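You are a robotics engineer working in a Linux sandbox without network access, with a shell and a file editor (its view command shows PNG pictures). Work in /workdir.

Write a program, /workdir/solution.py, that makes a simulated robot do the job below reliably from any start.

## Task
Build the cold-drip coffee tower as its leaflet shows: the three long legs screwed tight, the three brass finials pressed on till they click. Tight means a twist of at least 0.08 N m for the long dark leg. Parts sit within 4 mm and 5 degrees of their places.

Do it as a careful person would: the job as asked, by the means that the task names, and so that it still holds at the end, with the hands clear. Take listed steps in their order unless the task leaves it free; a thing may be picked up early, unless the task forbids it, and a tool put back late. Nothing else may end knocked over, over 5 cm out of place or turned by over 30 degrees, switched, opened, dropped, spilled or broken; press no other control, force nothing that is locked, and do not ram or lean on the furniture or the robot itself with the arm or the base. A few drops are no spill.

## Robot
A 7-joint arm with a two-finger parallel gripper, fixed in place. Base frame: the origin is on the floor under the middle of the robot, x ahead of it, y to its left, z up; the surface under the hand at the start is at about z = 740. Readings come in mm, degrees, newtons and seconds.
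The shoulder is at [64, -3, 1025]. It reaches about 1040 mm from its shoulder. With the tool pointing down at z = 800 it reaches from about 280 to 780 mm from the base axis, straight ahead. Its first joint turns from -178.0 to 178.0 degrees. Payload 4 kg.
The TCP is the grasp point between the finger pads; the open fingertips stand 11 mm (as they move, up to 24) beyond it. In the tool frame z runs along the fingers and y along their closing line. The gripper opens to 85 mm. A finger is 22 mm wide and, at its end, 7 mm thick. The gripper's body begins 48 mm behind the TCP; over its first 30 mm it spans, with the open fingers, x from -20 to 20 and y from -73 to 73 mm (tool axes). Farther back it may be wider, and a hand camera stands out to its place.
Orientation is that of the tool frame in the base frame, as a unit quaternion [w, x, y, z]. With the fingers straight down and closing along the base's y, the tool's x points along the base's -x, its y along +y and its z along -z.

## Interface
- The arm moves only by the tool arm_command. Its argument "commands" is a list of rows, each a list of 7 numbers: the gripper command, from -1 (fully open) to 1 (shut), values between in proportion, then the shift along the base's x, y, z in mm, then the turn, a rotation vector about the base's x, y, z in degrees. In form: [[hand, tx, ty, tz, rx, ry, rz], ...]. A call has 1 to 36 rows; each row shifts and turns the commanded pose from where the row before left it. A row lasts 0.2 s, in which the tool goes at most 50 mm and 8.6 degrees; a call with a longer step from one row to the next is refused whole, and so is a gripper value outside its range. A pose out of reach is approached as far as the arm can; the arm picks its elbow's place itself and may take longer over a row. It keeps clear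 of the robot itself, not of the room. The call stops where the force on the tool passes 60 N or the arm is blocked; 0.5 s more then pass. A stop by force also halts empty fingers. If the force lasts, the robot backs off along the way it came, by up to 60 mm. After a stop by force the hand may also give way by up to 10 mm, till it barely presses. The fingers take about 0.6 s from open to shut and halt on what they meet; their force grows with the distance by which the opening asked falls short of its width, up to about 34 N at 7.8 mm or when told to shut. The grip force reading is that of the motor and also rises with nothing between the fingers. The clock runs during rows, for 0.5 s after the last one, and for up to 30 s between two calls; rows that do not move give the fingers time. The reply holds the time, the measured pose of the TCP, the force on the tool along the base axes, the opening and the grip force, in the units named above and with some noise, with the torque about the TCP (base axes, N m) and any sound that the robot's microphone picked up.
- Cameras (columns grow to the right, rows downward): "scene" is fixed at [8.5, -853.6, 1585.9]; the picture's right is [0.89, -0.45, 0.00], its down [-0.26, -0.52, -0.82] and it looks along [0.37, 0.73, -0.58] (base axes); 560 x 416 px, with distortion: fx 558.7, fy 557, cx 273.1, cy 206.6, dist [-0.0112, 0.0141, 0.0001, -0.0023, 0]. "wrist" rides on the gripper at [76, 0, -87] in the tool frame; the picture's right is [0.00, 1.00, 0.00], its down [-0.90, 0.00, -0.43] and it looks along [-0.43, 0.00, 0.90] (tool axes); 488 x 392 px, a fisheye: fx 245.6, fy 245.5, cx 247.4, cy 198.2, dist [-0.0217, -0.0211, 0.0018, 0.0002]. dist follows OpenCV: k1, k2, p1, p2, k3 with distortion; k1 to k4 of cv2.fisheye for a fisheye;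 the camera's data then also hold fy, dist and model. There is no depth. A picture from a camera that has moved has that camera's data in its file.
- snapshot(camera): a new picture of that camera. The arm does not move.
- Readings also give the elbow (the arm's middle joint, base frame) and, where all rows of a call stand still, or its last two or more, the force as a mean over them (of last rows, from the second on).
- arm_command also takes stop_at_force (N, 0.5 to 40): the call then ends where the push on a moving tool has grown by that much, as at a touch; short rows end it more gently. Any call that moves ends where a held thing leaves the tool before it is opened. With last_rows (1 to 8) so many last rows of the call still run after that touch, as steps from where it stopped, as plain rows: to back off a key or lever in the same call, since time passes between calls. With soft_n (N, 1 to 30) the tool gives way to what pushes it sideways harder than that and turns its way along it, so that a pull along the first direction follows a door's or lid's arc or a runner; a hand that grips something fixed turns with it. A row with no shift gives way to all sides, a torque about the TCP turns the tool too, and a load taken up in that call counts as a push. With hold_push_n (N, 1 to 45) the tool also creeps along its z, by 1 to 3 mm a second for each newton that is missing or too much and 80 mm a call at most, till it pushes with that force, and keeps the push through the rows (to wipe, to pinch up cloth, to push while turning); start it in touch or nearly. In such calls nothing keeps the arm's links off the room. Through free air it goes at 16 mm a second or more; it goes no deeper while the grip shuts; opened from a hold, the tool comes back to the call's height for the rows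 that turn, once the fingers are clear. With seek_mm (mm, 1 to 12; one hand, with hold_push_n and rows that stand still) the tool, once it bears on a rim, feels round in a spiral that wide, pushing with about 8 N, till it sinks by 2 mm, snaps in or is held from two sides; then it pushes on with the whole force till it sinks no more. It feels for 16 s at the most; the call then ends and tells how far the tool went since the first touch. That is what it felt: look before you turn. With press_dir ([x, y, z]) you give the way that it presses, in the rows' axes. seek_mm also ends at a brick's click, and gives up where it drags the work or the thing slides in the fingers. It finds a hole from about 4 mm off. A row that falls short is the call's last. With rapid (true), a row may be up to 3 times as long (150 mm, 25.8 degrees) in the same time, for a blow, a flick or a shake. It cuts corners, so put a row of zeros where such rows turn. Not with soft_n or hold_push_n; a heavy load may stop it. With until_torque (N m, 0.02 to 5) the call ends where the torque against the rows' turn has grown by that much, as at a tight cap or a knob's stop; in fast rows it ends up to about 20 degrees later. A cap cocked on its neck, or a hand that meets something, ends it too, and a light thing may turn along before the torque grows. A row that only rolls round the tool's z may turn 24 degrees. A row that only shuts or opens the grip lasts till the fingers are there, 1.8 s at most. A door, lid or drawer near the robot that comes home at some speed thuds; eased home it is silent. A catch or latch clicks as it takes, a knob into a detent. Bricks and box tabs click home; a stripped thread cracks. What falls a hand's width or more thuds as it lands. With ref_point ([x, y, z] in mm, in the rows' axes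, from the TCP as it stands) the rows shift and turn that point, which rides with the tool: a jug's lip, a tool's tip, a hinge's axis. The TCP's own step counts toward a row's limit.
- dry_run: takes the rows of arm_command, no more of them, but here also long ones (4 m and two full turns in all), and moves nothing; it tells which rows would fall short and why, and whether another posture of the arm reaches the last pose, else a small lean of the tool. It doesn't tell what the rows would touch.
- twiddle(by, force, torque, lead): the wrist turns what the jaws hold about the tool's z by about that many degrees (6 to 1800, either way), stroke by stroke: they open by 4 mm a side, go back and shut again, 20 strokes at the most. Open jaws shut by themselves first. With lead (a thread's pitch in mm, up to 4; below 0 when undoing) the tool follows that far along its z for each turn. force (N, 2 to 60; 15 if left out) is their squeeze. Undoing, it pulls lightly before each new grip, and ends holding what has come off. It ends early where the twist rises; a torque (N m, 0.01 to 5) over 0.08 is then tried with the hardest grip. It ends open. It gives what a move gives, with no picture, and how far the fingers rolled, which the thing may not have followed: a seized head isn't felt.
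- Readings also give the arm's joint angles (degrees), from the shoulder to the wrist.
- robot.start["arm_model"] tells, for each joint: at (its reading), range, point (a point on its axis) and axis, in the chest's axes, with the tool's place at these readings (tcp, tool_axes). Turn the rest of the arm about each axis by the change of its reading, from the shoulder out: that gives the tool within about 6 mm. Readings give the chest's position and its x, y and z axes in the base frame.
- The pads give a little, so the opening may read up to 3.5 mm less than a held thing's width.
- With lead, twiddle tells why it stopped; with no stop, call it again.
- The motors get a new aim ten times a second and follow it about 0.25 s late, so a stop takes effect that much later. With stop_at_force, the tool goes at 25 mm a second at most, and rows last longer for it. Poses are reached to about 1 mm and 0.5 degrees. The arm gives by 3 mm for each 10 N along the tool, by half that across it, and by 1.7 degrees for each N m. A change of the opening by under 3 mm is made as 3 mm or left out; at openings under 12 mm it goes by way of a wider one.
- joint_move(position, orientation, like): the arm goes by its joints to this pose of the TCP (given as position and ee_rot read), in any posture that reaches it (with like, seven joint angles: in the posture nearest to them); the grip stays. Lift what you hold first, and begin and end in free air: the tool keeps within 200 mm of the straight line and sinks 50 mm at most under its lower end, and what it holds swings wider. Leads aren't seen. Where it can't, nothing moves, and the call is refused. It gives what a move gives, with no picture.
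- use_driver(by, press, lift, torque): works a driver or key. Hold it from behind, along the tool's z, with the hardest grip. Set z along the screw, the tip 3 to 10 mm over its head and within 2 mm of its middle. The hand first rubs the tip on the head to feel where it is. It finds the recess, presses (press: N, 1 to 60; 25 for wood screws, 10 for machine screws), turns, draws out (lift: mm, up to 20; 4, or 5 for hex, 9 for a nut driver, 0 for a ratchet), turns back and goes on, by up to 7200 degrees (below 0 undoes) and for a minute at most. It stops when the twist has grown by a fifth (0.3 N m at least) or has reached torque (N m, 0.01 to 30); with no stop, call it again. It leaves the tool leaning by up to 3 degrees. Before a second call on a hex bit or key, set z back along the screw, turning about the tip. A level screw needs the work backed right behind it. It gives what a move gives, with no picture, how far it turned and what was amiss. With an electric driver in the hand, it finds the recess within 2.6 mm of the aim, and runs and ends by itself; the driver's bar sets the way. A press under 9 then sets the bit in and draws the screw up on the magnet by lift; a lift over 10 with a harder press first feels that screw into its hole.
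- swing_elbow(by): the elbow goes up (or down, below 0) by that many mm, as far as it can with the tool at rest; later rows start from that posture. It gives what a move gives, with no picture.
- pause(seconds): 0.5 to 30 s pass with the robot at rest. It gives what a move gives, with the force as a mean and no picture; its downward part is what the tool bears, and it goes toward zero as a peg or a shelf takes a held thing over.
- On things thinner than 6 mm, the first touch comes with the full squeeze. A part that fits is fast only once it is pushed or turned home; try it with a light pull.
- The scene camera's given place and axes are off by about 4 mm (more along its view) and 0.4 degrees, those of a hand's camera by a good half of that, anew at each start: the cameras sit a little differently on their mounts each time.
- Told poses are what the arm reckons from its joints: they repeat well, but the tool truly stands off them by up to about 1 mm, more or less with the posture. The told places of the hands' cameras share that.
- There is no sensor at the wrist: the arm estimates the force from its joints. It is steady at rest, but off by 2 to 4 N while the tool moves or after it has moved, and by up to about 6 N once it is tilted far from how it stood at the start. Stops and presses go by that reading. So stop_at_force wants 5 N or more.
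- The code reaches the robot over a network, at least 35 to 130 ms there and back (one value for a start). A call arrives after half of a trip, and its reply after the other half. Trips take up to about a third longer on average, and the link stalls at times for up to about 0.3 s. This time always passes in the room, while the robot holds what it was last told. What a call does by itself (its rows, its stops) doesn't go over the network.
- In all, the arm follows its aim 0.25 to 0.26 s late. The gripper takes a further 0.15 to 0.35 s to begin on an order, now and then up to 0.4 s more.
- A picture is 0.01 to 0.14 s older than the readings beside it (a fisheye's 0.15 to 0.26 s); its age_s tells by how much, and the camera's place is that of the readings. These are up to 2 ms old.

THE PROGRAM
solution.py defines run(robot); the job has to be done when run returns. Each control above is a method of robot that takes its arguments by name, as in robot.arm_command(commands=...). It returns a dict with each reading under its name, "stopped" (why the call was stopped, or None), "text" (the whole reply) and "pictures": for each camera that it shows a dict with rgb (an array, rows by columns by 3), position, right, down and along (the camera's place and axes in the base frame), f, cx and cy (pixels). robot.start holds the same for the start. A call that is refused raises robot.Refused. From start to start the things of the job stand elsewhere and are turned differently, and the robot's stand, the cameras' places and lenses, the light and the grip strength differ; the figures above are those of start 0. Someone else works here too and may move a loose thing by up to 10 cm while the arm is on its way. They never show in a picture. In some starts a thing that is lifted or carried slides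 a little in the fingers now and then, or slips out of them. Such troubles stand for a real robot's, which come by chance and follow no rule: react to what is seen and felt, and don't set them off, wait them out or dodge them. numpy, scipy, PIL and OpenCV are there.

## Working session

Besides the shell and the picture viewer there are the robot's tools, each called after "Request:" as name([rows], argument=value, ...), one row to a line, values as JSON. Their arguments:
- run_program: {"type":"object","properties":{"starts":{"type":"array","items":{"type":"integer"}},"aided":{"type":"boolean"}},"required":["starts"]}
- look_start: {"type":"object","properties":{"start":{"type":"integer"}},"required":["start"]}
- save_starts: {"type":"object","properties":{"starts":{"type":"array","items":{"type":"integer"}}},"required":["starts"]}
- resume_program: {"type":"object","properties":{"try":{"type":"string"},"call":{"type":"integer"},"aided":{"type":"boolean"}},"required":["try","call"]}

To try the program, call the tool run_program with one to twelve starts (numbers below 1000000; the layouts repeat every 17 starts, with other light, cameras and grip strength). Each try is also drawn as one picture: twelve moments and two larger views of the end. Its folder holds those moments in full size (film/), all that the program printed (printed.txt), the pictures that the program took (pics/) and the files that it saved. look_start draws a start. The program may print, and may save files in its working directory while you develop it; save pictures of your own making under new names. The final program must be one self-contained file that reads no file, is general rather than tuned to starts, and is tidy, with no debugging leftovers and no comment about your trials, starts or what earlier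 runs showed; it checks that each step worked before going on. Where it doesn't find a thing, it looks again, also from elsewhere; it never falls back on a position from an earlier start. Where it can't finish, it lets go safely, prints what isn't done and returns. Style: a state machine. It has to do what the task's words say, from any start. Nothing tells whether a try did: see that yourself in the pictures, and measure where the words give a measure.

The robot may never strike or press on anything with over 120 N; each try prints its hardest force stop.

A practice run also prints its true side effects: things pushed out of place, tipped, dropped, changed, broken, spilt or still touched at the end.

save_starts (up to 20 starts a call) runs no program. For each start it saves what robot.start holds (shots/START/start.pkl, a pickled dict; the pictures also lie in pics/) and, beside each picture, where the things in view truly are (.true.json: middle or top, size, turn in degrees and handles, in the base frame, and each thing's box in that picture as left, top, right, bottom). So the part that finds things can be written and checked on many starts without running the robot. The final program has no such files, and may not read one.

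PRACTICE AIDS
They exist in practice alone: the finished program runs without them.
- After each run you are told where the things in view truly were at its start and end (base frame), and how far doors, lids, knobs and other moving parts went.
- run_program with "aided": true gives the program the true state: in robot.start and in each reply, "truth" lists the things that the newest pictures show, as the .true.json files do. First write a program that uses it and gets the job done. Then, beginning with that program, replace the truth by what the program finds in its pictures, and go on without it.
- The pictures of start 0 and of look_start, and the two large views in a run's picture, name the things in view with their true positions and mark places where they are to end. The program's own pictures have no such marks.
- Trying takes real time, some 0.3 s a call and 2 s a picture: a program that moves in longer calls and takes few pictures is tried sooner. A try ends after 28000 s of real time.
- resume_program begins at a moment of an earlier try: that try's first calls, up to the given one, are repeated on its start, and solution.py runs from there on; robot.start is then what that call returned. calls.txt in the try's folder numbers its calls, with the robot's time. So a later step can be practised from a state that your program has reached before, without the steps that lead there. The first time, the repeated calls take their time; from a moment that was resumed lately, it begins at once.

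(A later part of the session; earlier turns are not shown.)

View /workdir/runs/018_start2/film.png

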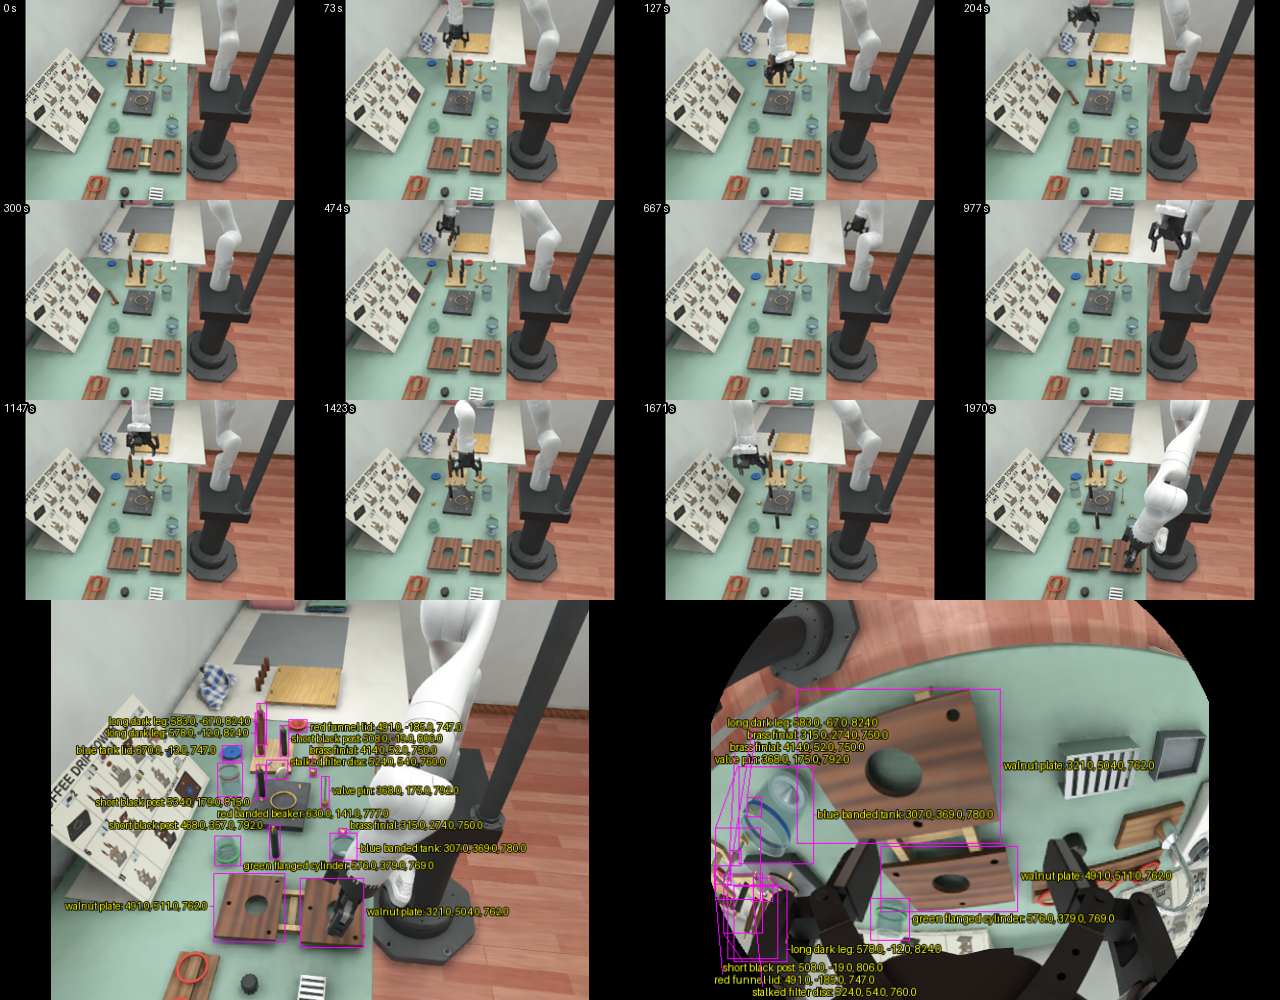

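```bash
cd /workdir; wc -l src/*.py; cat src/a_head.py src/b_shapes.py
```

```text
   93 src/a_head.py
  310 src/b_shapes.py
  273 src/c_sight.py
  219 src/d_arm.py
  209 src/e_scene.py
  166 src/f_plan.py
  469 src/g_job.py
 1739 total
"""Builds the cold-drip coffee tower. Lengths are in mm, angles in degrees, forces in newtons."""
from contextlib import suppress
from copy import copy
from dataclasses import dataclass, field, replace
from itertools import product

import cv2
import numpy as np
from scipy.ndimage import gaussian_filter1d
from scipy.spatial.transform import Rotation

UP = np.array([0.0, 0.0, 1.0])
TABLE = 740.0


class Trouble(Exception):
    """Something did not go as intended; the message says what was seen or felt."""


# ---------------------------------------------------------------- geometry

def unit(v):
    v = np.asarray(v, float)
    return v / (np.linalg.norm(v, axis=-1, keepdims=True) + 1e-12)


def wrap(angle):
    return (angle + 180.0) % 360.0 - 180.0


def heading(angle):
    a = np.radians(angle)
    return np.stack([np.cos(a), np.sin(a), 0 * a], -1)


def bearing(v):
    v = np.asarray(v, float)
    return np.degrees(np.arctan2(v[..., 1], v[..., 0]))


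def turn(vector):
    """The rotation matrix of a rotation vector."""
    return Rotation.from_rotvec(vector, degrees=True).as_matrix()


def turn_vector(matrix):
    return Rotation.from_matrix(matrix).as_rotvec(degrees=True)


def pointing_down(yaw, lean=0.0):
    """Tool axes with the camera's side toward `yaw` and the fingers swung that way by `lean`."""
    return turn(UP * yaw) @ turn([0, -lean, 0]) @ np.diag([1.0, -1.0, -1.0])


@dataclass
class Pose:
    p: np.ndarray
    R: np.ndarray = field(default_factory=lambda: np.eye(3))

    def __post_init__(self):
        self.p = np.array(self.p, float)

    def __call__(self, points):
        return np.asarray(points, float) @ self.R.T + self.p

    def __matmul__(self, other):
        return Pose(self(other.p), self.R @ other.R)

    def inverse(self):
        return Pose(-self.p @ self.R, self.R.T)

    def moved(self, shift):
        return Pose(self.p + shift, self.R)

    def at_height(self, z):
        return Pose([self.p[0], self.p[1], z], self.R)

    @property
    def yaw(self):
        return float(bearing(self.R[:, 0]))

    @property
    def tilt(self):
        return float(np.degrees(np.arccos(np.clip(self.R[2, 2], -1, 1))))


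def standing(x, y, z, yaw=0.0):
    return Pose([x, y, z], turn(UP * yaw))


def tipped(tilt):
    return Pose((0, 0, 0), turn([0, tilt, 0]))


# ---------------------------------------------------------------- shapes of the things

@dataclass
class Solid:
    """An upright block with rounded corners; with no half-sides it is a cylinder. One can see through its `hole`."""
    low: float
    high: float
    radius: float = 0.0
    half: tuple = (0.0, 0.0)
    centre: tuple = (0.0, 0.0)
    hole: float = 0.0

    def beside(self, points):
        """How far points lie outside of the block's footprint."""
        q = np.abs(points[..., :2] - self.centre) - self.half
        return np.linalg.norm(np.maximum(q, 0), axis=-1) + np.minimum(q.max(-1), 0) - self.radius

    def hides(self, points):
        return ((points[..., 2] > self.low) & (points[..., 2] < self.high) & (self.beside(points) < 0)
                & (np.hypot(points[..., 0], points[..., 1]) >= self.hole))

    def corners(self):
        return np.array([(*(np.multiply((i, j), self.half) + self.centre), z)
                         for i, j, z in product((1, -1), (1, -1), (self.low, self.high))])

    def skin(self, step=10.0):
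        """Points on the block's walls and on its two ends."""
        if self.radius:
            outline = self.radius * heading(np.linspace(0, 360, max(8, int(6.3 * self.radius / step)), False))[:, :2]
        else:
            corners = np.array([(1, 1), (-1, 1), (-1, -1), (1, -1), (1, 1)]) * self.half
            outline = np.vstack([np.linspace(a, b, int(np.linalg.norm(b - a) / step) + 1, False)
                                 for a, b in zip(corners, corners[1:])])
        levels = np.linspace(self.low, self.high, int((self.high - self.low) / step) + 2)
        rings = [(1.0, z) for z in levels] + [(k, z) for k in (0.66, 0.33) for z in (self.low, self.high)]
        return np.vstack([np.c_[outline * k + self.centre, np.full(len(outline), z)] for k, z in rings])


def block(x0, x1, y0, y1, low, high, hole=0.0):
    return Solid(low, high, half=((x1 - x0) / 2, (y1 - y0) / 2), centre=((x0 + x1) / 2, (y0 + y1) / 2), hole=hole)


def tube(low, high, radius, wall=2.5):
    return Solid(low, high, radius, hole=radius - wall)


def skin_of(solids, step=9.0):
    return np.vstack([solid.skin(step) for solid in solids])


# The outlines below give, for an eye at some place, points on an edge with the edge's direction and outward side.

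@dataclass
class Hull:
    """The silhouette of the convex hull of some points, as far as it lies under the height `below`."""
    colour: str
    points: np.ndarray
    count: int
    below: float = np.inf

    def edge(self, eye):
        rays = self.points - eye
        sight = unit(rays.mean(0))
        across = unit(np.cross(sight, (0.6, 0.8, 0.01)))
        flat = rays @ np.array([across, np.cross(sight, across)]).T / np.maximum(rays @ sight, 5)[:, None]
        order = cv2.convexHull((1000 * flat).astype(np.float32), returnPoints=False)[:, 0]
        order = np.r_[order, order[0]]
        run = np.r_[0, np.cumsum(np.linalg.norm(np.diff(flat[order], axis=0), axis=1))]
        side, share = np.divmod(np.interp((np.arange(self.count) + 0.5) / self.count * run[-1], run, range(len(run))), 1)
        first, last = self.points[order[side.astype(int)]], self.points[order[side.astype(int) + 1]]
        points, along = first + share[:, None] * (last - first), unit(last - first)
        out = unit(np.cross(along, points - eye))
        out *= np.sign(((points - self.points.mean(0)) * out).sum(1))[:, None]
        keep = points[:, 2] < self.below
        return points[keep], along[keep], out[keep]


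def lathe(*profile, centre=(0.0, 0.0), step=7.5):
    """Points on circles, each given as (radius, height)."""
    return np.vstack([radius * heading(np.arange(0, 360, step)) + (*centre, z) for radius, z in profile])


@dataclass
class Bore:
    """The outline of a round hole."""
    colour: str
    radius: float
    low: float
    high: float
    centre: tuple = (0.0, 0.0)

    def edge(self, eye):
        out = heading(np.linspace(0, 360, int(np.clip(2 * self.radius, 12, 56)), False))
        points = self.radius * out + (*self.centre, 0.0)
        points[:, 2] = np.where(((eye - points) * out).sum(1) < 0, self.low, self.high)
        return points, np.cross(UP, out), -out


@dataclass
class Band:
    """A thin coloured line round a glass."""
    colour: str
    radius: float
    height: float

    def edge(self, eye):
        out = heading(np.linspace(0, 360, 60, False))
        return self.radius * out + self.height * UP, np.cross(UP, out), out


def ring(inner, outer, centres=((0.0, 0.0),)):
    def region(xy):
        distances = [np.linalg.norm(xy - centre, axis=-1) for centre in centres]
        return np.any([(d >= inner) & (d <= outer) for d in distances], axis=0)
    return region


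def rim_of(solid, inner, outer):
    def region(xy):
        distance = solid.beside(xy)
        return (distance >= inner) & (distance <= outer)
    return region


@dataclass(eq=False)
class Kind:
    """How a kind of thing is built, from the middle of its underside, and how it is told from others.

    Each clue is (colour, height, region, share): so large a share of the region has that colour.
    """
    name: str
    solids: list
    outlines: list
    clues: list
    rests_at: float = TABLE
    turns: int = 0

    @property
    def height(self):
        return max(solid.high for solid in self.solids)

    @property
    def reach(self):
        return max(solid.radius + max(np.abs(solid.centre) + solid.half) for solid in self.solids)

    def resting(self, tilt, yaw=0.0, level=0.0):
        """Its pose when it lies at that tilt on a level plane, with its middle over the origin."""
        x, z = tipped(tilt)((0, 0, self.height / 2))[0], tipped(tilt)(skin_of(self.solids))[:, 2].min()
        return standing(0, 0, level, yaw) @ tipped(tilt).moved((-x, 0, -z))


STUDS = ((58.0, 0.0), (-35.0, -60.0), (-35.0, 60.0))
BASE_SLAB = block(-62.4, 85.5, -85.0, 85.0, 8.0, 21.2)
PLATE_SLAB = block(-49.8, 73.0, -74.9, 74.9, 0.0, 8.2, hole=24.0)
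RACK_SLAB = block(-58.0, 58.0, -82.0, 82.0, 0.0, 14.0)
STAND_SLAB = block(-30.0, 30.0, -30.0, 30.0, 0.0, 12.0)

BASE = Kind(
    "base", [BASE_SLAB, tube(23, 31, 34)] + [Solid(23, 34, 2.5, centre=stud) for stud in STUDS],
    [Hull("grey", BASE_SLAB.corners(), 100), Hull("brass", lathe((33.8, 23), (33.8, 30.6)), 56), Bore("brass", 31, 23, 30.6)]
    + [Hull("brass", lathe((2.5, 23), (2.5, 34.2), centre=stud), 16) for stud in STUDS],
    [("brass", 27, ring(30, 34), 0.7), ("grey", 23, ring(40, 54), 0.8), ("grey", 23, rim_of(BASE_SLAB, -14, -4), 0.95),
     ("table", 16, rim_of(BASE_SLAB, 6, 16), 0.9)], turns=360)
RACK = Kind(
    "rack", [RACK_SLAB], [Hull("wood", RACK_SLAB.corners(), 80)],
    [("wood", 14, rim_of(RACK_SLAB, -14, -3), 0.9), ("wood", 14, rim_of(RACK_SLAB, -60, -14), 0.6),
     ("table", 10, rim_of(RACK_SLAB, 6, 16), 0.85)], turns=180)
STAND = Kind(
    "stand", [STAND_SLAB, Solid(12, 72, 8)], [Hull("wood", STAND_SLAB.corners(), 60)],
    [("wood", 12, rim_of(STAND_SLAB, -14, -3), 0.9), ("table", 8, rim_of(STAND_SLAB, 6, 14), 0.85),
     ("wood", 55, ring(0, 5), 0.7)], turns=90)
LEAFLET = Kind(
    "leaflet", [block(32 * k - 4, 32 * k + 32, -215, 215, 0, 66 * (k + 1)) for k in range(4)], [],
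    [("not table", 0, rim_of(block(6, 30, -200, 200, 0, 0), -99, 0), 0.98),
     ("white", 0, rim_of(block(2, 14, -200, 200, 0, 0), -99, 0), 0.7),
     ("table", 0, rim_of(block(-30, -6, -200, 200, 0, 0), -99, 0), 0.9),
     ("table", 0, ring(0, 10, ((6, -228), (6, 228))), 0.8)], turns=360)
PLATE = Kind(
    "walnut plate", [PLATE_SLAB],
    [Hull("walnut", PLATE_SLAB.corners(), 100), Bore("walnut", 24.1, 0, 8.2)]
    + [Bore("walnut", 4.5, 8, 8, stud) for stud in STUDS],
    [("walnut", 8, rim_of(PLATE_SLAB, -14, -3), 0.98), ("not walnut", 5, ring(0, 19), 0.95),
     ("walnut", 8, ring(29, 44), 0.95), ("not walnut", 5, rim_of(PLATE_SLAB, 5, 15), 0.95)], 758.0, 360)
LEG = Kind(
    "long leg", [Solid(0, 115, 9), Solid(115, 141, 4)],
    [Hull("dark", lathe((8.85, 0), (8.85, 115)), 56, 114.9), Hull("brass", lathe((3.85, 119), (3.85, 137.7), (2.2, 141)), 20)],
    [("walnut", 108, ring(0, 5), 0.7), ("dark", 70, ring(0, 5), 0.8), ("dark", 30, ring(0, 5), 0.8),
     ("brass", 132, ring(0, 2.5), 0.5), ("not walnut", 90, ring(16, 22), 0.6)], 754.0)
POST = Kind(
    "short post", [Solid(0, 85, 9), Solid(85, 104, 4)],
    [Hull("black", lathe((8.8, 0), (8.8, 85)), 50, 84.9), Hull("brass", lathe((3.85, 87), (3.85, 100), (2.2, 104)), 18)],
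    [("black", 72, ring(0, 5), 0.7), ("black", 45, ring(0, 5), 0.7), ("black", 20, ring(0, 5), 0.7),
     ("brass", 98, ring(0, 2.5), 0.4), ("not black", 60, ring(16, 22), 0.6)], 754.0)
BEAKER = Kind(
    "red banded beaker", [tube(0, 75, 29)], [Band("red line", 29.0, 62.9)],
    [("red line", 63, ring(27.5, 30.5), 0.45), ("not red line", 63, ring(0, 22), 0.9),
     ("not red", 63, ring(20, 36), 0.8), ("table", 20, ring(40, 54), 0.6)])
TANK = Kind(
    "blue banded tank", [tube(0, 12, 23.5), tube(12, 80, 30)], [Band("blue line", 30.0, 67.0)],
    [("blue line", 67, ring(28.5, 31.5), 0.45), ("not table", 10, ring(0, 20), 0.6),
     ("not blue", 12, ring(0, 26), 0.8), ("table", 20, ring(40, 54), 0.6)])
CYLINDER = Kind(
    "green flanged cylinder", [tube(0, 58, 23.3), tube(20, 24, 29, 6)], [Hull("green", lathe((29, 20.1), (29, 24.1)), 60)],
    [("green", 22, ring(24, 28.5), 0.6), ("not green", 22, ring(34, 40), 0.9), ("not green", 22, ring(0, 16), 0.8)])
RED_LID = Kind(
    "red funnel lid", [Solid(0, 6, 26), Solid(6, 15, 29)],
    [Hull("red", lathe((26.2, 0), (29.1, 11), (29.1, 15)), 60), Bore("red", 5.9, 0, 0)],
    [("red", 13, ring(12, 26), 0.95), ("not red", 11, ring(35, 42), 0.9), ("table", 11, ring(37, 44), 0.3)])
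BLUE_LID = Kind(
    "blue lid", [Solid(0, 6, 26), Solid(6, 15, 30)],
    [Hull("blue", lathe((26, 0), (30, 12), (30, 14.5)), 60), Bore("blue", 3.4, 13, 13)],
    [("blue", 15, ring(9, 27), 0.95), ("not blue", 11, ring(36, 43), 0.9), ("table", 11, ring(38, 45), 0.3)])
FILTER = Kind(
    "filter disc", [Solid(0, 6, 19), Solid(6, 56, 1.5), Solid(56, 70, 6.5)],
    [Hull("white", lathe((19.3, 5), (19.3, 5.5)), 44), Hull("not table", lathe((6.5, 56), (6.5, 66), (4, 70)), 24)],
    [("white", 5, ring(5, 16), 0.85), ("not white", 5, ring(23, 29), 0.9), ("table", 5, ring(24, 30), 0.6)])
FINIAL = Kind(
    "brass finial", [Solid(0, 20, 9.5)], [Hull("shiny brass", lathe((9.15, 0), (9.15, 12.5), (7.8, 17.5), (5.8, 20)), 36)],
    [("brass", 10, ring(0, 7), 0.85), ("not brass", 10, ring(16, 22), 0.9), ("table", 10, ring(17, 24), 0.6)])
VALVE = Kind(
    "valve pin", [Solid(0, 88, 2.5), Solid(88, 105, 9)],
    [Hull("brass", lathe((9, 88), (9, 103), (7, 105)), 36), Hull("not table", lathe((2.5, 4), (2.5, 80)), 30, 79.9)],
    [("brass", 97, ring(0, 6), 0.8), ("not brass", 97, ring(15, 21), 0.6), ("wood", 0, ring(14, 26), 0.8)], 752.0)


def spine(low, high, aside=0.0):
    """Points along a thing's axis, or that far to both sides of it."""
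    return np.array([(0, y, z) for z in np.linspace(low, high, int((high - low) / 14) + 3) for y in {aside, -aside}])


def hoop(radius, height):
    return lathe((radius, height), step=24)


# The tilts at which a part that has fallen comes to rest.
TILTS = {LEG: (90,), POST: (90,), BEAKER: (90, 180), TANK: (90, 180), CYLINDER: (99.5, 74, 180), FILTER: (102,),
         FINIAL: (90, 180), VALVE: (86,), RED_LID: (180,), BLUE_LID: (180,), PLATE: ()}

# Colours that show whichever way up a part is, as (colour, points, share of the points that have it).
PAINT = {
    LEG: [("walnut", spine(6, 110), 0.7), ("dark", spine(6, 110), 0.85), ("brass", spine(121, 137), 0.5),
          ("not walnut", spine(6, 110, 18), 0.7)],
    POST: [("black", spine(5, 80), 0.75), ("brass", spine(90, 100), 0.4), ("not black", spine(5, 80, 18), 0.7)],
    BEAKER: [("red line", hoop(29, 63), 0.45), ("not table", spine(6, 50, 12), 0.6), ("not red", spine(6, 70, 12), 0.8)],
    TANK: [("blue line", hoop(30, 67), 0.45), ("not table", spine(6, 55, 12), 0.6), ("not blue", spine(6, 55, 12), 0.8)],
    CYLINDER: [("green", hoop(26.5, 22), 0.55), ("not green", hoop(38, 22), 0.8), ("not table", spine(34, 54, 10), 0.6)],
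    FILTER: [("white", hoop(11, 4), 0.8), ("not white", hoop(28, 4), 0.7), ("not table", spine(59, 67), 0.8)],
    FINIAL: [("shiny brass", spine(4, 15, 4), 0.8), ("not brass", spine(-4, 24, 18), 0.85), ("not brass", spine(-14, -9), 0.6),
             ("not brass", spine(29, 34), 0.6)],
    VALVE: [("shiny brass", spine(91, 102, 4), 0.8), ("not brass", spine(84, 108, 18), 0.8), ("not table", spine(4, 82), 0.6),
            ("not brass", spine(20, 70, 10), 0.8)],
    RED_LID: [("red", hoop(19, 8), 0.95), ("not red", hoop(39, 8), 0.9)],
    BLUE_LID: [("blue", hoop(19, 8), 0.95), ("not blue", hoop(40, 8), 0.9)],
    PLATE: [("walnut", hoop(36, 8), 0.95), ("not walnut", hoop(14, 4), 0.9),
            ("walnut", block(-43, 66, -68, 68, 8, 8).skin(30)[:18], 0.95),
            ("not walnut", block(-59, 82, -84, 84, 4, 4).skin(30)[:22], 0.85)],
}


@dataclass(eq=False)
class Thing:
    kind: Kind
    pose: Pose

    @property
    def middle(self):
        return self.pose((0, 0, self.kind.height / 2))

    @property
    def skin(self):
        return self.pose(skin_of(self.kind.solids))

    @property
    def upright(self):
        return self.pose.tilt < 45

    def straighten(self):
        """Drops a slight tilt, and rolls a round thing about its axis till its y is level."""
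        if self.pose.tilt < 5:
            self.pose = standing(*self.middle - self.kind.height / 2 * UP, self.pose.yaw)
        elif not self.kind.turns:
            self.pose = standing(*self.pose.p, bearing(self.pose.R[:, 2])) @ tipped(self.pose.tilt)

    def obstacles(self):
        """Upright solids that take in the thing, each with its frame."""
        if self.pose.tilt < 6:
            return [(standing(*self.pose.p, self.pose.yaw), solid) for solid in self.kind.solids]
        frame = standing(*self.pose.p, bearing(self.pose.R[:, 2]))
        skins = [(frame.inverse() @ self.pose)(solid.skin()) for solid in self.kind.solids]
        return [(frame, block(*np.c_[points.min(0), points.max(0)].ravel())) for points in skins]


def fingertips(opening):
    """How far the fingertips stand beyond the TCP."""
    return np.sqrt(57.15 ** 2 - (opening / 2 - 5.44) ** 2) - 32.9


def hand_solids(opening):
    """The gripper and its camera in the tool's frame."""
    pad, tip = opening / 2, fingertips(opening)
    solids = [Solid(-360, -255, 65), Solid(-255, -100, 47), Solid(-100, -72, 38), block(-30, 30, -42, 42, -100, -70),
              block(30, 92, -16, 16, -125, -80), block(30, 82, -48, 48, -172, -130), block(-56, -30, -25, 25, -125, -78)]
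    for side in (1, -1):
        for depth, inner, outer, low, high in ((11, pad, pad + 8, tip - 30, tip), (13, pad, pad + 19, tip - 42, tip - 30),
                                               (20, pad + 2, pad + 31, tip - 60, tip - 40),
                                               (20, 10, max(pad + 31, 52), -95, tip - 60)):
            solids.append(block(-depth, depth, *sorted((side * inner, side * outer)), low, high))
    return solids
```

```bash
cd /workdir; cat src/c_sight.py src/d_arm.py
```

```text
# ---------------------------------------------------------------- seeing

def ramp(x, nothing, full):
    return np.clip((x - nothing) / (full - nothing), 0, 1)


def ridge(x):
    return cv2.morphologyEx(x, cv2.MORPH_TOPHAT, cv2.getStructuringElement(cv2.MORPH_ELLIPSE, (13, 13)))


# How much a pixel has of each colour, from log(red / green), log(blue / green) and log(brightness),
# all taken against the green of the table.
COLOURS = {
    "table": lambda r, b, v: ramp(np.hypot(r, b), 0.08, 0.045),
    "red": lambda r, b, v: ramp(r, 0.52, 0.7),
    "blue": lambda r, b, v: ramp(b, 0.2, 0.34) * ramp(r, 0.12, 0.0),
    "green": lambda r, b, v: ramp(-r - b, 0.06, 0.17) * ramp(b, 0.0, -0.03),
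    "white": lambda r, b, v: ramp(r, 0.06, 0.11) * ramp(r, 0.29, 0.23) * ramp(b, -0.07, -0.02) * ramp(v, -0.08, 0.1),
    "brass": lambda r, b, v: ramp(b, -0.03, -0.1) * ramp(r, 0.04, 0.1) * ramp(r, 0.42, 0.33),
    "shiny brass": lambda r, b, v: ramp(b, -0.03, -0.1) * ramp(r, 0.42, 0.33),
    "wood": lambda r, b, v: ramp(b, -0.07, -0.13) * ramp(r, 0.16, 0.23) * ramp(r, 0.42, 0.35) * ramp(v, -0.9, -0.6),
    "walnut": lambda r, b, v: ramp(r, 0.29, 0.36) * ramp(r, 0.8, 0.68) * ramp(v, 0.05, -0.15),
    "grey": lambda r, b, v: ramp(r, 0.05, 0.1) * ramp(r, 0.33, 0.27) * ramp(b, -0.08, -0.01) * ramp(v, 0.25, 0.05),
    "dark": lambda r, b, v: ramp(v, -0.05, -0.3) * ramp(r, 0.12, 0.22),
    "black": lambda r, b, v: ramp(v, -0.55, -0.8) * ramp(r, 0.38, 0.3),
    "red line": lambda r, b, v: ramp(ridge(r), 0.04, 0.13) * ramp(b, -0.09, -0.03),
    "blue line": lambda r, b, v: ramp(ridge(b - r / 2), 0.05, 0.14) * ramp(b, 0.0, 0.06),
}


def sample(image, pixels, interpolation=cv2.INTER_LINEAR):
    pixels = np.asarray(pixels, np.float32)
    return cv2.remap(image, pixels[..., 0], pixels[..., 1], interpolation)


def opponents(rgb):
    return np.stack([rgb[..., 0] - rgb[..., 1], rgb[..., 2] - rgb[..., 1], rgb.mean(-1)], -1)


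class View:
    """One picture of the wrist camera."""

    def __init__(self, picture, table_colour):
        self.picture = picture
        left, _, right = np.linalg.svd(np.array([picture["right"], picture["down"], picture["along"]], float).T)
        self.told = Pose(picture["position"], left @ right)
        self.camera = self.told
        rgb = picture["rgb"].astype(np.float32)
        soft = cv2.GaussianBlur(rgb, (0, 0), 0.7)
        red, green, blue = soft.transpose(2, 0, 1)
        table = (green > 1.06 * red) & (green > blue) & (green > 50)
        self.table_colour = np.median(soft[table], 0) if table.sum() > 4000 else table_colour
        self.hue = opponents(np.log((soft + 4) / (self.table_colour + 4))).astype(np.float16)
        rows, columns = np.indices(green.shape)
        self.open = np.zeros(green.shape, np.float32)
        self.open[3:-3, 3:-3] = (np.hypot(columns - picture["cx"], rows - picture["cy"]) < 0.96 * picture["f"])[3:-3, 3:-3]
        self.colours = {}

    def mount(self, error):
        """Allows for the camera sitting off its told place by a shift and a turn."""
        self.camera = self.told @ Pose(error[:3], turn(error[3:]))

    def project(self, points, camera=None):
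        x, y, z = np.moveaxis((camera or self.camera).inverse()(points), -1, 0)
        radius = np.hypot(x, y) + 1e-9
        angle = np.minimum(np.arctan2(radius, z), 1.5)
        k, square = self.picture["dist"], angle * angle
        scale = angle * (1 + square * (k[0] + square * (k[1] + square * (k[2] + square * k[3])))) / radius
        return np.stack([self.picture["f"] * x * scale + self.picture["cx"],
                         self.picture["fy"] * y * scale + self.picture["cy"]], -1)

    def hide(self, pose, solids):
        """Marks what these solids cover as unseen."""
        for solid in solids:
            points = pose(solid.skin(6.0))
            points = points[self.camera.inverse()(points)[:, 2] > 25]
            if len(points) > 2:
                hull = cv2.convexHull(np.round(self.project(points)).astype(np.int32))
                cv2.fillConvexPoly(self.open, hull, 0)
                cv2.polylines(self.open, [hull], True, 0, 5)

    def without(self, things):
        """The view with what these things cover marked as unseen."""
        view = copy(self)
        view.open = self.open.copy()
        for thing in things:
            view.hide(thing.pose, thing.kind.solids)
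        return view

    def colour(self, name, pixels):
        """How much of that colour there is at the pixels, from 0 to 1."""
        if name.startswith("not "):
            return 1 - self.colour(name[4:], pixels)
        if name not in self.colours:
            self.colours[name] = np.uint8(255 * COLOURS[name](*self.hue.astype(np.float32).transpose(2, 0, 1)))
        return sample(self.colours[name], pixels) / np.float32(255)

    def shows(self, points):
        return sample(self.open, self.project([points]))[0] > 0.99


class Chart:
    """The colours that several views show on level planes over a square patch of the table."""

    def __init__(self, views, centre, reach, cell=2.0):
        self.views, self.cell, self.layers = views, cell, {}
        count = 4 * int(np.ceil(reach / cell / 2))
        self.xy = self.grid(count) + np.asarray(centre)[:2]

    def grid(self, count):
        steps = (np.arange(count) - (count - 1) / 2) * self.cell
        return np.stack(np.meshgrid(steps, steps, indexing="ij"), -1)

    def layer(self, colour, z):
        """The mean of a colour over the views, and where any view shows that plane."""
        if (colour, z) not in self.layers:
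            coarse = cv2.resize(self.xy, None, fx=0.25, fy=0.25)
            points = np.dstack([coarse, np.full(coarse.shape[:2], z)])
            total = weights = 0
            for view in self.views:
                nearness = (400 / np.linalg.norm(points - view.camera.p, axis=-1)) ** 4
                lookup = cv2.resize(np.dstack([view.project(points), nearness]).astype(np.float32), None, fx=4, fy=4)
                weight = sample(view.open, lookup[..., :2]) * lookup[..., 2]
                total = total + weight * view.colour(colour, lookup[..., :2])
                weights = weights + weight
            seen = (weights > 0.03).astype(np.float32)
            self.layers[colour, z] = np.array([seen * total / (weights + 1e-6), seen])
        return self.layers[colour, z]

    def likeness(self, kind, z, yaw):
        """For each cell, how well a thing of that kind standing there would explain the colours; 1 is very well."""
        likeness = 1.0
        for colour, height, region, share in kind.clues:
            kernel = region(self.grid(2 * int((kind.reach + 36) / self.cell) + 1) @ turn(UP * yaw)[:2, :2])
            margin = min(np.argmax(edge) for edge in (kernel.any(0), kernel.any(1), kernel.any(0)[::-1], kernel.any(1)[::-1]))
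            kernel = kernel[margin:len(kernel) - margin, margin:len(kernel) - margin].astype(np.float32)
            likeness = likeness * agreement(*(cv2.filter2D(plane, -1, kernel / kernel.sum(), borderType=cv2.BORDER_CONSTANT)
                                              for plane in self.layer(colour, z + height)), share)
        return likeness

    def paint_likeness(self, kind, pose):
        """The same for a part in any pose, shifted from the origin to each cell."""
        likeness = 1.0
        for colour, points, share in PAINT[kind]:
            cells = np.round(pose(points) / self.cell).astype(int)
            total = sum(np.roll(self.layer(colour, k * self.cell), (-i, -j), (1, 2)) for i, j, k in cells)
            likeness = likeness * agreement(*total / len(cells), share)
        return likeness

    def peaks(self, poses, scores, count, apart, allowed):
        """The likeliest places, as (likeness, pose), from a map of scores for each pose."""
        best, which = np.zeros(self.xy.shape[:2]), np.zeros(self.xy.shape[:2], int)
        for k, score in enumerate(scores):
            which[score > best] = k
            best = np.maximum(best, score)
        best, found = best * allowed, []
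        for _ in range(count):
            cell = np.unravel_index(best.argmax(), best.shape)
            found.append((float(best[cell]), poses[which[cell]].moved((*self.xy[cell], 0))))
            best = best * (np.linalg.norm(self.xy - self.xy[cell], axis=-1) > apart)
        return found

    def find(self, kind, count=1, z=None, yaws=None, allowed=True):
        z = kind.rests_at if z is None else z
        yaws = np.arange(0.0, max(kind.turns, 1), 6.0) if yaws is None else yaws
        return self.peaks([standing(0, 0, z, yaw) for yaw in yaws], (self.likeness(kind, z, yaw) for yaw in yaws),
                          count, kind.reach + 8, allowed)

    def find_fallen(self, kind, poses, count=1, allowed=True):
        return self.peaks(poses, (self.paint_likeness(kind, pose) for pose in poses), count, 30, allowed)


def agreement(amount, seen, share):
    """About 1 where the amount of a colour reaches the share that it should have of what is seen."""
    met = np.maximum(amount, 0) / np.maximum(seen, 0.5) / share
    return np.minimum(met, 0.8 + 0.2 * met)


def blocked(points, eye, things):
    """Which of the points are hidden from the eye by the things."""
    steps = np.r_[2:60:2.5, 60:240:5]
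    rays = points[:, None] + unit(eye - points)[:, None] * steps[:, None]
    low, high = rays.min((0, 1)) - 120, rays.max((0, 1)) + 120
    hidden = np.zeros(len(points), bool)
    for thing in things:
        if (thing.pose.p > low).all() and (thing.pose.p < high).all():
            local = thing.pose.inverse()(rays)
            for solid in thing.kind.solids:
                hidden |= solid.hides(local).any(1)
    return hidden


def find_edges(view, pixels, normals, colour, search):
    """How far along each normal the edge of that colour lies, in pixels, and whether there is one."""
    steps = np.arange(-search - 5, search + 5.1, 0.5)
    line = pixels[:, None] + steps[:, None] * normals[:, None]
    along = normals[:, None, ::-1] * (1, -1)
    level = np.mean([sample(view.picture["rgb"], line + k * along, cv2.INTER_CUBIC) for k in (-1, 0, 1)], 0) / view.table_colour
    contrast = opponents(np.log(level + 0.05) if colour == "shiny brass" else level) * (1, 1, 0.35)
    member = np.mean([view.colour(colour, line + k * along) for k in (-1, 0, 1)], 0)
    if colour.endswith("line"):
        tint = contrast[..., 0] if colour == "red line" else contrast[..., 1] - contrast[..., 0] / 2
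        strength = np.maximum(gaussian_filter1d(tint, 3) - gaussian_filter1d(tint, 8), 0)
        belief = member
    else:
        strength = np.linalg.norm(gaussian_filter1d(contrast, 1.6, axis=1, order=1), axis=2)
        belief = np.maximum(np.roll(member, 4, 1) - np.roll(member, -4, 1), 0)
    peak = (strength >= np.roll(strength, 1, 1)) & (strength > np.roll(strength, -1, 1)) & (np.abs(steps) <= search)
    best = (peak * (belief + 0.15) * np.sqrt(strength) * (1 - 0.3 * (steps / (search + 5)) ** 2)).argmax(1)
    best, row = np.clip(best, 1, len(steps) - 2), np.arange(len(pixels))
    before, at, after = (strength[row, best + k] for k in (-1, 0, 1))
    offsets = steps[best] + 0.25 * (before - after) / np.minimum(before - 2 * at + after, -1e-9)
    found = peak[row, best] & (at > np.where(belief[row, best] > 0.25, 0.004, 0.015))
    return np.where(found, offsets, 0.0), found


@dataclass
class Match:
    """What fitting outlines to pictures gave: the things' shift, the camera's, and the points looked for and met."""
    change: Pose
    mount: np.ndarray
    shown: int
    met: int

    def reaches(self, share=0.5):
        return self.met >= max(10, share * self.shown)


def match(views, things, others, pivot, spread, searches=(8, 5, 3, 2), mount_spread=(0,) * 6):
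    """Shifts and turns a group of things about `pivot` till their outlines lie on the edges in the views.

    `spread` tells how far the group may be off, along and about the pivot's axes.
    """
    spread = np.r_[spread, mount_spread, 0.3]
    free, x = np.flatnonzero(spread), np.zeros(13)

    def change(state):
        return pivot @ Pose(state[:3], turn(state[3:6])) @ pivot.inverse()

    def pixels_of(view, points, state):
        return view.project(change(state)(points), view.camera @ Pose(state[6:9], turn(state[9:12])))

    for search in searches:
        slopes, offsets, shown = [np.zeros((0, len(free)))], [[]], 0
        for view in views:
            eye = change(x).inverse()(view.camera.p)
            for thing in things:
                for outline in thing.kind.outlines:
                    points, along, out = outline.edge(thing.pose.inverse()(eye))
                    if not len(points):
                        continue
                    points, along, out = thing.pose(points), along @ thing.pose.R.T, out @ thing.pose.R.T
                    pixels = pixels_of(view, points, x)
                    normals = unit(pixels_of(view, points + 0.1 * along, x) - pixels)[:, ::-1] * (1, -1)
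                    normals *= np.sign(((pixels_of(view, points + 0.1 * out, x) - pixels) * normals).sum(1))[:, None]
                    visible = sample(view.open, pixels[None])[0] > 0.99
                    if visible.any():
                        visible &= ~blocked(points + out, eye, [t for t in (*things, *others) if t is not thing])
                    offset, found = find_edges(view, pixels, normals, outline.colour, search)
                    slope = [((pixels_of(view, points, x + 0.01 * step) - pixels) * normals).sum(1) / 0.01
                             for step in np.eye(13)[free[:-1]]]
                    swells = np.full(len(points), float(not isinstance(outline, Band)))
                    slopes.append(np.array([*slope, swells]).T[visible & found])
                    offsets.append((offset - swells * x[12])[visible & found])
                    shown += int(visible.sum())
        slopes, offsets, step = np.vstack(slopes), np.concatenate(offsets), np.zeros(len(free))
        for scale in np.linspace(search / 2, max(0.5, search / 6), 6):
            weighted = slopes.T / (1 + ((offsets - slopes @ step) / scale) ** 2)
            step = np.linalg.solve(weighted @ slopes + np.diag(spread[free] ** -2.0),
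                                   weighted @ offsets - x[free] / spread[free] ** 2)
        x[free] += step
    return Match(change(x), x[6:12], shown, int((np.abs(offsets - slopes @ step) < 1.0).sum()))


# ---------------------------------------------------------------- moving

SHOULDER = np.array([60.0, 0.0, 1025.0])
UPPER_ARM, FOREARM, WRIST_TO_TCP = 420.8, 314.3, 309.5
CAMERA = np.array([76.0, 0.0, -87.0])
WIDE_OPEN = 85.0
CARRYING, EMPTY_HANDED = 27.0, 135.0


def posture(position, axes):
    """The seven joint angles, with the elbow up, for tool positions and axes (which broadcast)."""
    wrist = position - WRIST_TO_TCP * axes[..., 2] - SHOULDER
    distance, azimuth = np.linalg.norm(wrist, axis=-1), bearing(wrist)
    elbow = np.arccos(np.clip((distance ** 2 - UPPER_ARM ** 2 - FOREARM ** 2) / (2 * UPPER_ARM * FOREARM), -1, 1))
    shoulder = np.arccos(wrist[..., 2] / distance) - np.arctan2(FOREARM * np.sin(elbow), UPPER_ARM + FOREARM * np.cos(elbow))
    forearm = heading(azimuth) * np.sin(shoulder + elbow)[..., None] + UP * np.cos(shoulder + elbow)[..., None]
    side = heading(azimuth + 90)
    x, z, under = axes[..., 0], axes[..., 2], np.cross(side, forearm)
    twist = np.arctan2(-(z * side).sum(-1), (z * under).sum(-1))
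    bend = np.arccos(np.clip((z * forearm).sum(-1), -1, 1))
    hinge = side * np.cos(twist)[..., None] + under * np.sin(twist)[..., None]
    roll = np.arctan2((x * hinge).sum(-1), (x * np.cross(z, hinge)).sum(-1))
    return np.stack([azimuth, *np.degrees([shoulder, 0 * elbow, elbow, twist, bend, roll])], -1)


def slack(position, axes):
    """By how many degrees the tightest joint stays inside its working range; below 0 is out of reach."""
    _, _, _, elbow, twist, bend, roll = np.moveaxis(posture(position, axes), -1, 0)
    return np.min([elbow - 22, 138 - elbow, 112 - bend, bend - 12, 120 - np.abs(twist), 168 - np.abs(roll)], axis=0)


def forearm_skin(positions, axes):
    """Points on the underside of the forearm, for each tool pose."""
    azimuth, shoulder = posture(positions, axes).T[:2]
    pitch = np.radians(shoulder)[:, None]
    elbow = SHOULDER + UPPER_ARM * (heading(azimuth) * np.sin(pitch) + UP * np.cos(pitch))
    wrist = positions - WRIST_TO_TCP * axes[:, :, 2]
    side = heading(azimuth + 90)
    under = unit(np.cross(side, wrist - elbow))
    return np.stack([wrist + share * (elbow - wrist) + 58 * (side * x + under * y)
                     for share in np.linspace(0, 0.8, 12) for x, y, _ in heading(np.arange(0, 181, 30))], 1)


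def gaps(points, things):
    """For each solid of the things: how far points (..., N, 3) lie beside it and above it."""
    middle = points.mean(-2)[..., :2]
    for thing in things:
        for pose, solid in thing.obstacles():
            if solid.beside(pose.inverse()(np.insert(middle, 2, pose.p[2], axis=-1))).min() < 190:
                local = pose.inverse()(points)
                yield solid.beside(local), local[..., 2] - solid.high


def crowding(points, things):
    """A cost for how near the points come to things; 100 or more where they would touch."""
    cost = np.zeros(points.shape[:-2])
    for beside, above in gaps(points, things):
        gap = np.maximum(beside, above).min(-1)
        cost += 6 * np.maximum(1 - gap / 18, 0) ** 2 + 100 * (gap < 2.4)
    return cost


def pose_costs(poses, body, things, rise=0.0):
    """How unfit each tool pose is, for reach (also when raised by `rise`) and for room; 100 or more is impossible."""
    places, axes = np.array([pose.p for pose in poses]), np.array([pose.R for pose in poses])
    room = np.minimum(slack(places, axes), slack(places + rise * UP, axes))
    cost = 100.0 * (room < 1) + 3 * np.maximum(1 - room / 22, 0) ** 2 + (posture(places, axes)[:, 6] / 100) ** 2
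    usable = cost < 100
    if usable.any():
        places, axes = places[usable], axes[usable]
        points = places[:, None] + body @ axes.transpose(0, 2, 1)
        cost[usable] += (crowding(points, things) + crowding(forearm_skin(places, axes), things)
                         + 100 * (points[..., 2].min(1) < TABLE + 0.5))
    return cost


def split_axes(pose):
    """A tool pose as distance and azimuth from the shoulder, roll, and the swing of the fingers off the vertical."""
    azimuth = bearing(pose.p - SHOULDER)
    axes = turn(-UP * azimuth) @ pose.R
    swing = unit(np.cross(-UP, axes[:, 2])) * np.degrees(np.arccos(np.clip(-axes[2, 2], -1, 1)))
    return np.r_[np.linalg.norm((pose.p - SHOULDER)[:2]), azimuth, bearing((turn(-swing) @ axes)[:, 0]), swing]


def route(start, goal, body, things, floor):
    """Poses that take `body` (points in the tool's frame) over the things to `goal`, `floor` or more over the table.

    None if there are none.
    """
    first, last = split_axes(start), split_axes(goal)
    count = int(max(np.linalg.norm(goal.p - start.p) / 14, np.linalg.norm((last - first)[2:]) / 5, 3)) + 1
    index = np.arange(count)
    for inward in (0, 70, 140, 210):
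        course = first + np.outer(index / index[-1], last - first)
        course[:, 0] -= inward * np.sin(np.pi * index / index[-1]).clip(0) ** 0.6
        places = SHOULDER * (1, 1, 0) + heading(course[:, 1]) * course[:, :1]
        axes = np.array([turn(UP * c[1]) @ turn(c[3:]) @ pointing_down(c[2]) for c in course])
        points = places[:, None] + body @ axes.transpose(0, 2, 1)
        lowest = points[..., 2].min(1)
        needed = TABLE + 15 - lowest
        for beside, above in gaps(points, things):
            needed = np.maximum(needed, np.where(beside < 12, 14 - above, 0).max(1))
        wished = np.maximum(needed, TABLE + floor - lowest)
        wished = (wished - 20 * np.maximum(np.abs(index[:, None] - index) - 2, 0)).max(1)
        wished = np.max([wished, start.p[2] - 20 * index, goal.p[2] - 20 * index[::-1]], 0)
        levels = wished[:, None] - np.arange(0, 300, 5)
        possible = (slack(places[:, None] + levels[..., None] * UP, axes[:, None]) > 0) & (levels >= needed[:, None])
        if possible.any(1).all():
            return [Pose(place + z * UP, R) for place, z, R in zip(places, levels[index, possible.argmax(1)], axes)] + [goal]
    return None


class Arm:
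    """The robot's controls, with the latest reading and what it has heard."""

    def __init__(self, robot):
        self.robot, self.reading = robot, robot.start
        self.asked = WIDE_OPEN
        self.heard = ""

    @property
    def pose(self):
        w, x, y, z = self.reading["ee_rot"]
        return Pose(self.reading["position"], Rotation.from_quat([x, y, z, w]).as_matrix())

    @property
    def opening(self):
        return self.reading["opening"]

    @property
    def force(self):
        return np.array(self.reading["wrist_force"])

    def note(self, reading):
        self.reading = reading
        self.heard += str(reading.get("heard") or "")

    def send(self, steps, **options):
        """Runs steps of shift and turn with the grip as it is; tells why they were stopped, if they were."""
        hand = float(np.clip(1 - 2 * self.asked / WIDE_OPEN, -1, 1))
        rows = [[hand, *map(float, step)] for step in steps]
        for first in range(0, len(rows), 36):
            self.note(self.robot.arm_command(commands=rows[first:first + 36], **options))
            if self.reading["stopped"]:
                break
        return self.reading["stopped"]

    def rest(self, rows=2, **options):
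        return self.send(np.zeros((rows, 6)), **options)

    def grip(self, opening):
        self.asked = min(opening, WIDE_OPEN)
        self.rest(1)

    def steps_to(self, poses, pace):
        """Steps through the poses, with a halt at each sharp corner."""
        steps, here, direction = [], self.pose, np.zeros(3)
        for pose in poses:
            step = np.r_[pose.p - here.p, turn_vector(pose.R @ here.R.T)]
            if steps and unit(step[:3]) @ direction < 0.7:
                steps.append(np.zeros(6))
            count = int(max(np.linalg.norm(step[:3]) / pace, np.linalg.norm(step[3:]) / 8)) + 1
            steps += [step / count] * count
            here, direction = pose, unit(step[:3])
        return steps

    def follow(self, poses, pace=30.0):
        """Moves through free air."""
        if self.send(self.steps_to(poses, pace) + [np.zeros(6)]):
            raise Trouble(f"the arm was stopped on its way: {self.reading['stopped']}")
        if np.linalg.norm(self.pose.p - poses[-1].p) > 12:
            raise Trouble("the arm fell short of its aim")

    def rise(self, height, pace=15.0):
        """Goes straight up, by that much or as far as the arm reaches."""
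        here, heights = self.pose, np.linspace(0, height, 12)
        within = slack(here.p + np.outer(heights, UP), here.R) > -3
        self.follow([here.moved(heights[within].max(initial=0) * UP)], pace)

    def settle(self, target, point=(0, 0, 0)):
        """Corrects till that point of the tool's frame is where it would be with the tool at `target`."""
        for _ in range(8):
            error, twist = target(point) - self.pose(point), turn_vector(target.R @ self.pose.R.T)
            askew = np.linalg.norm(twist) > 0.6
            if np.linalg.norm(error * (1, 1, 0.4)) < 0.35 and not askew:
                return
            step = np.r_[target.p - self.pose.p, twist] if askew else np.r_[error, 0, 0, 0]
            count = int(max(np.linalg.norm(step[:3]) / 15, np.linalg.norm(step[3:]) / 5)) + 1
            self.send([step * (1.0 if count > 1 else 0.7) / count] * count + [np.zeros(6)])

    def feel(self, shift, force=7.0, pace=1.0):
        """Moves by `shift` or till something is touched; tells whether it was."""
        count = int(np.linalg.norm(shift) / pace) + 1
        return bool(self.send([np.r_[np.asarray(shift) / count, 0, 0, 0]] * count, stop_at_force=force))

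    def press(self, force):
        self.rest(8, hold_push_n=force, press_dir=[0, 0, -1])

    def ease_off(self):
        """Takes back what the arm still presses down with."""
        self.send([(0, 0, 0.3 * max(self.force[2] - 2, 0), 0, 0, 0)])

    def twiddle(self, angle, torque):
        """Turns what stands between the fingers down its thread; tells how far, and whether the twist rose."""
        self.note(self.robot.twiddle(by=angle, force=20, torque=torque, lead=1.0))
        self.asked = self.opening
        return self.reading["fingers rolled"], "twist" in str(self.reading["stopped"])

    def raise_elbow(self):
        if abs(self.reading["joint angles"][2]) > 20:
            self.note(self.robot.swing_elbow(by=300))

    def unfold(self, pose):
        """Goes by the joints to the pose, in the posture that the rest of the job uses."""
        x, y, z, w = Rotation.from_matrix(pose.R).as_quat().tolist()
        self.note(self.robot.joint_move(position=pose.p.tolist(), orientation=[w, x, y, z],
                                        like=posture(pose.p, pose.R).tolist()))
```

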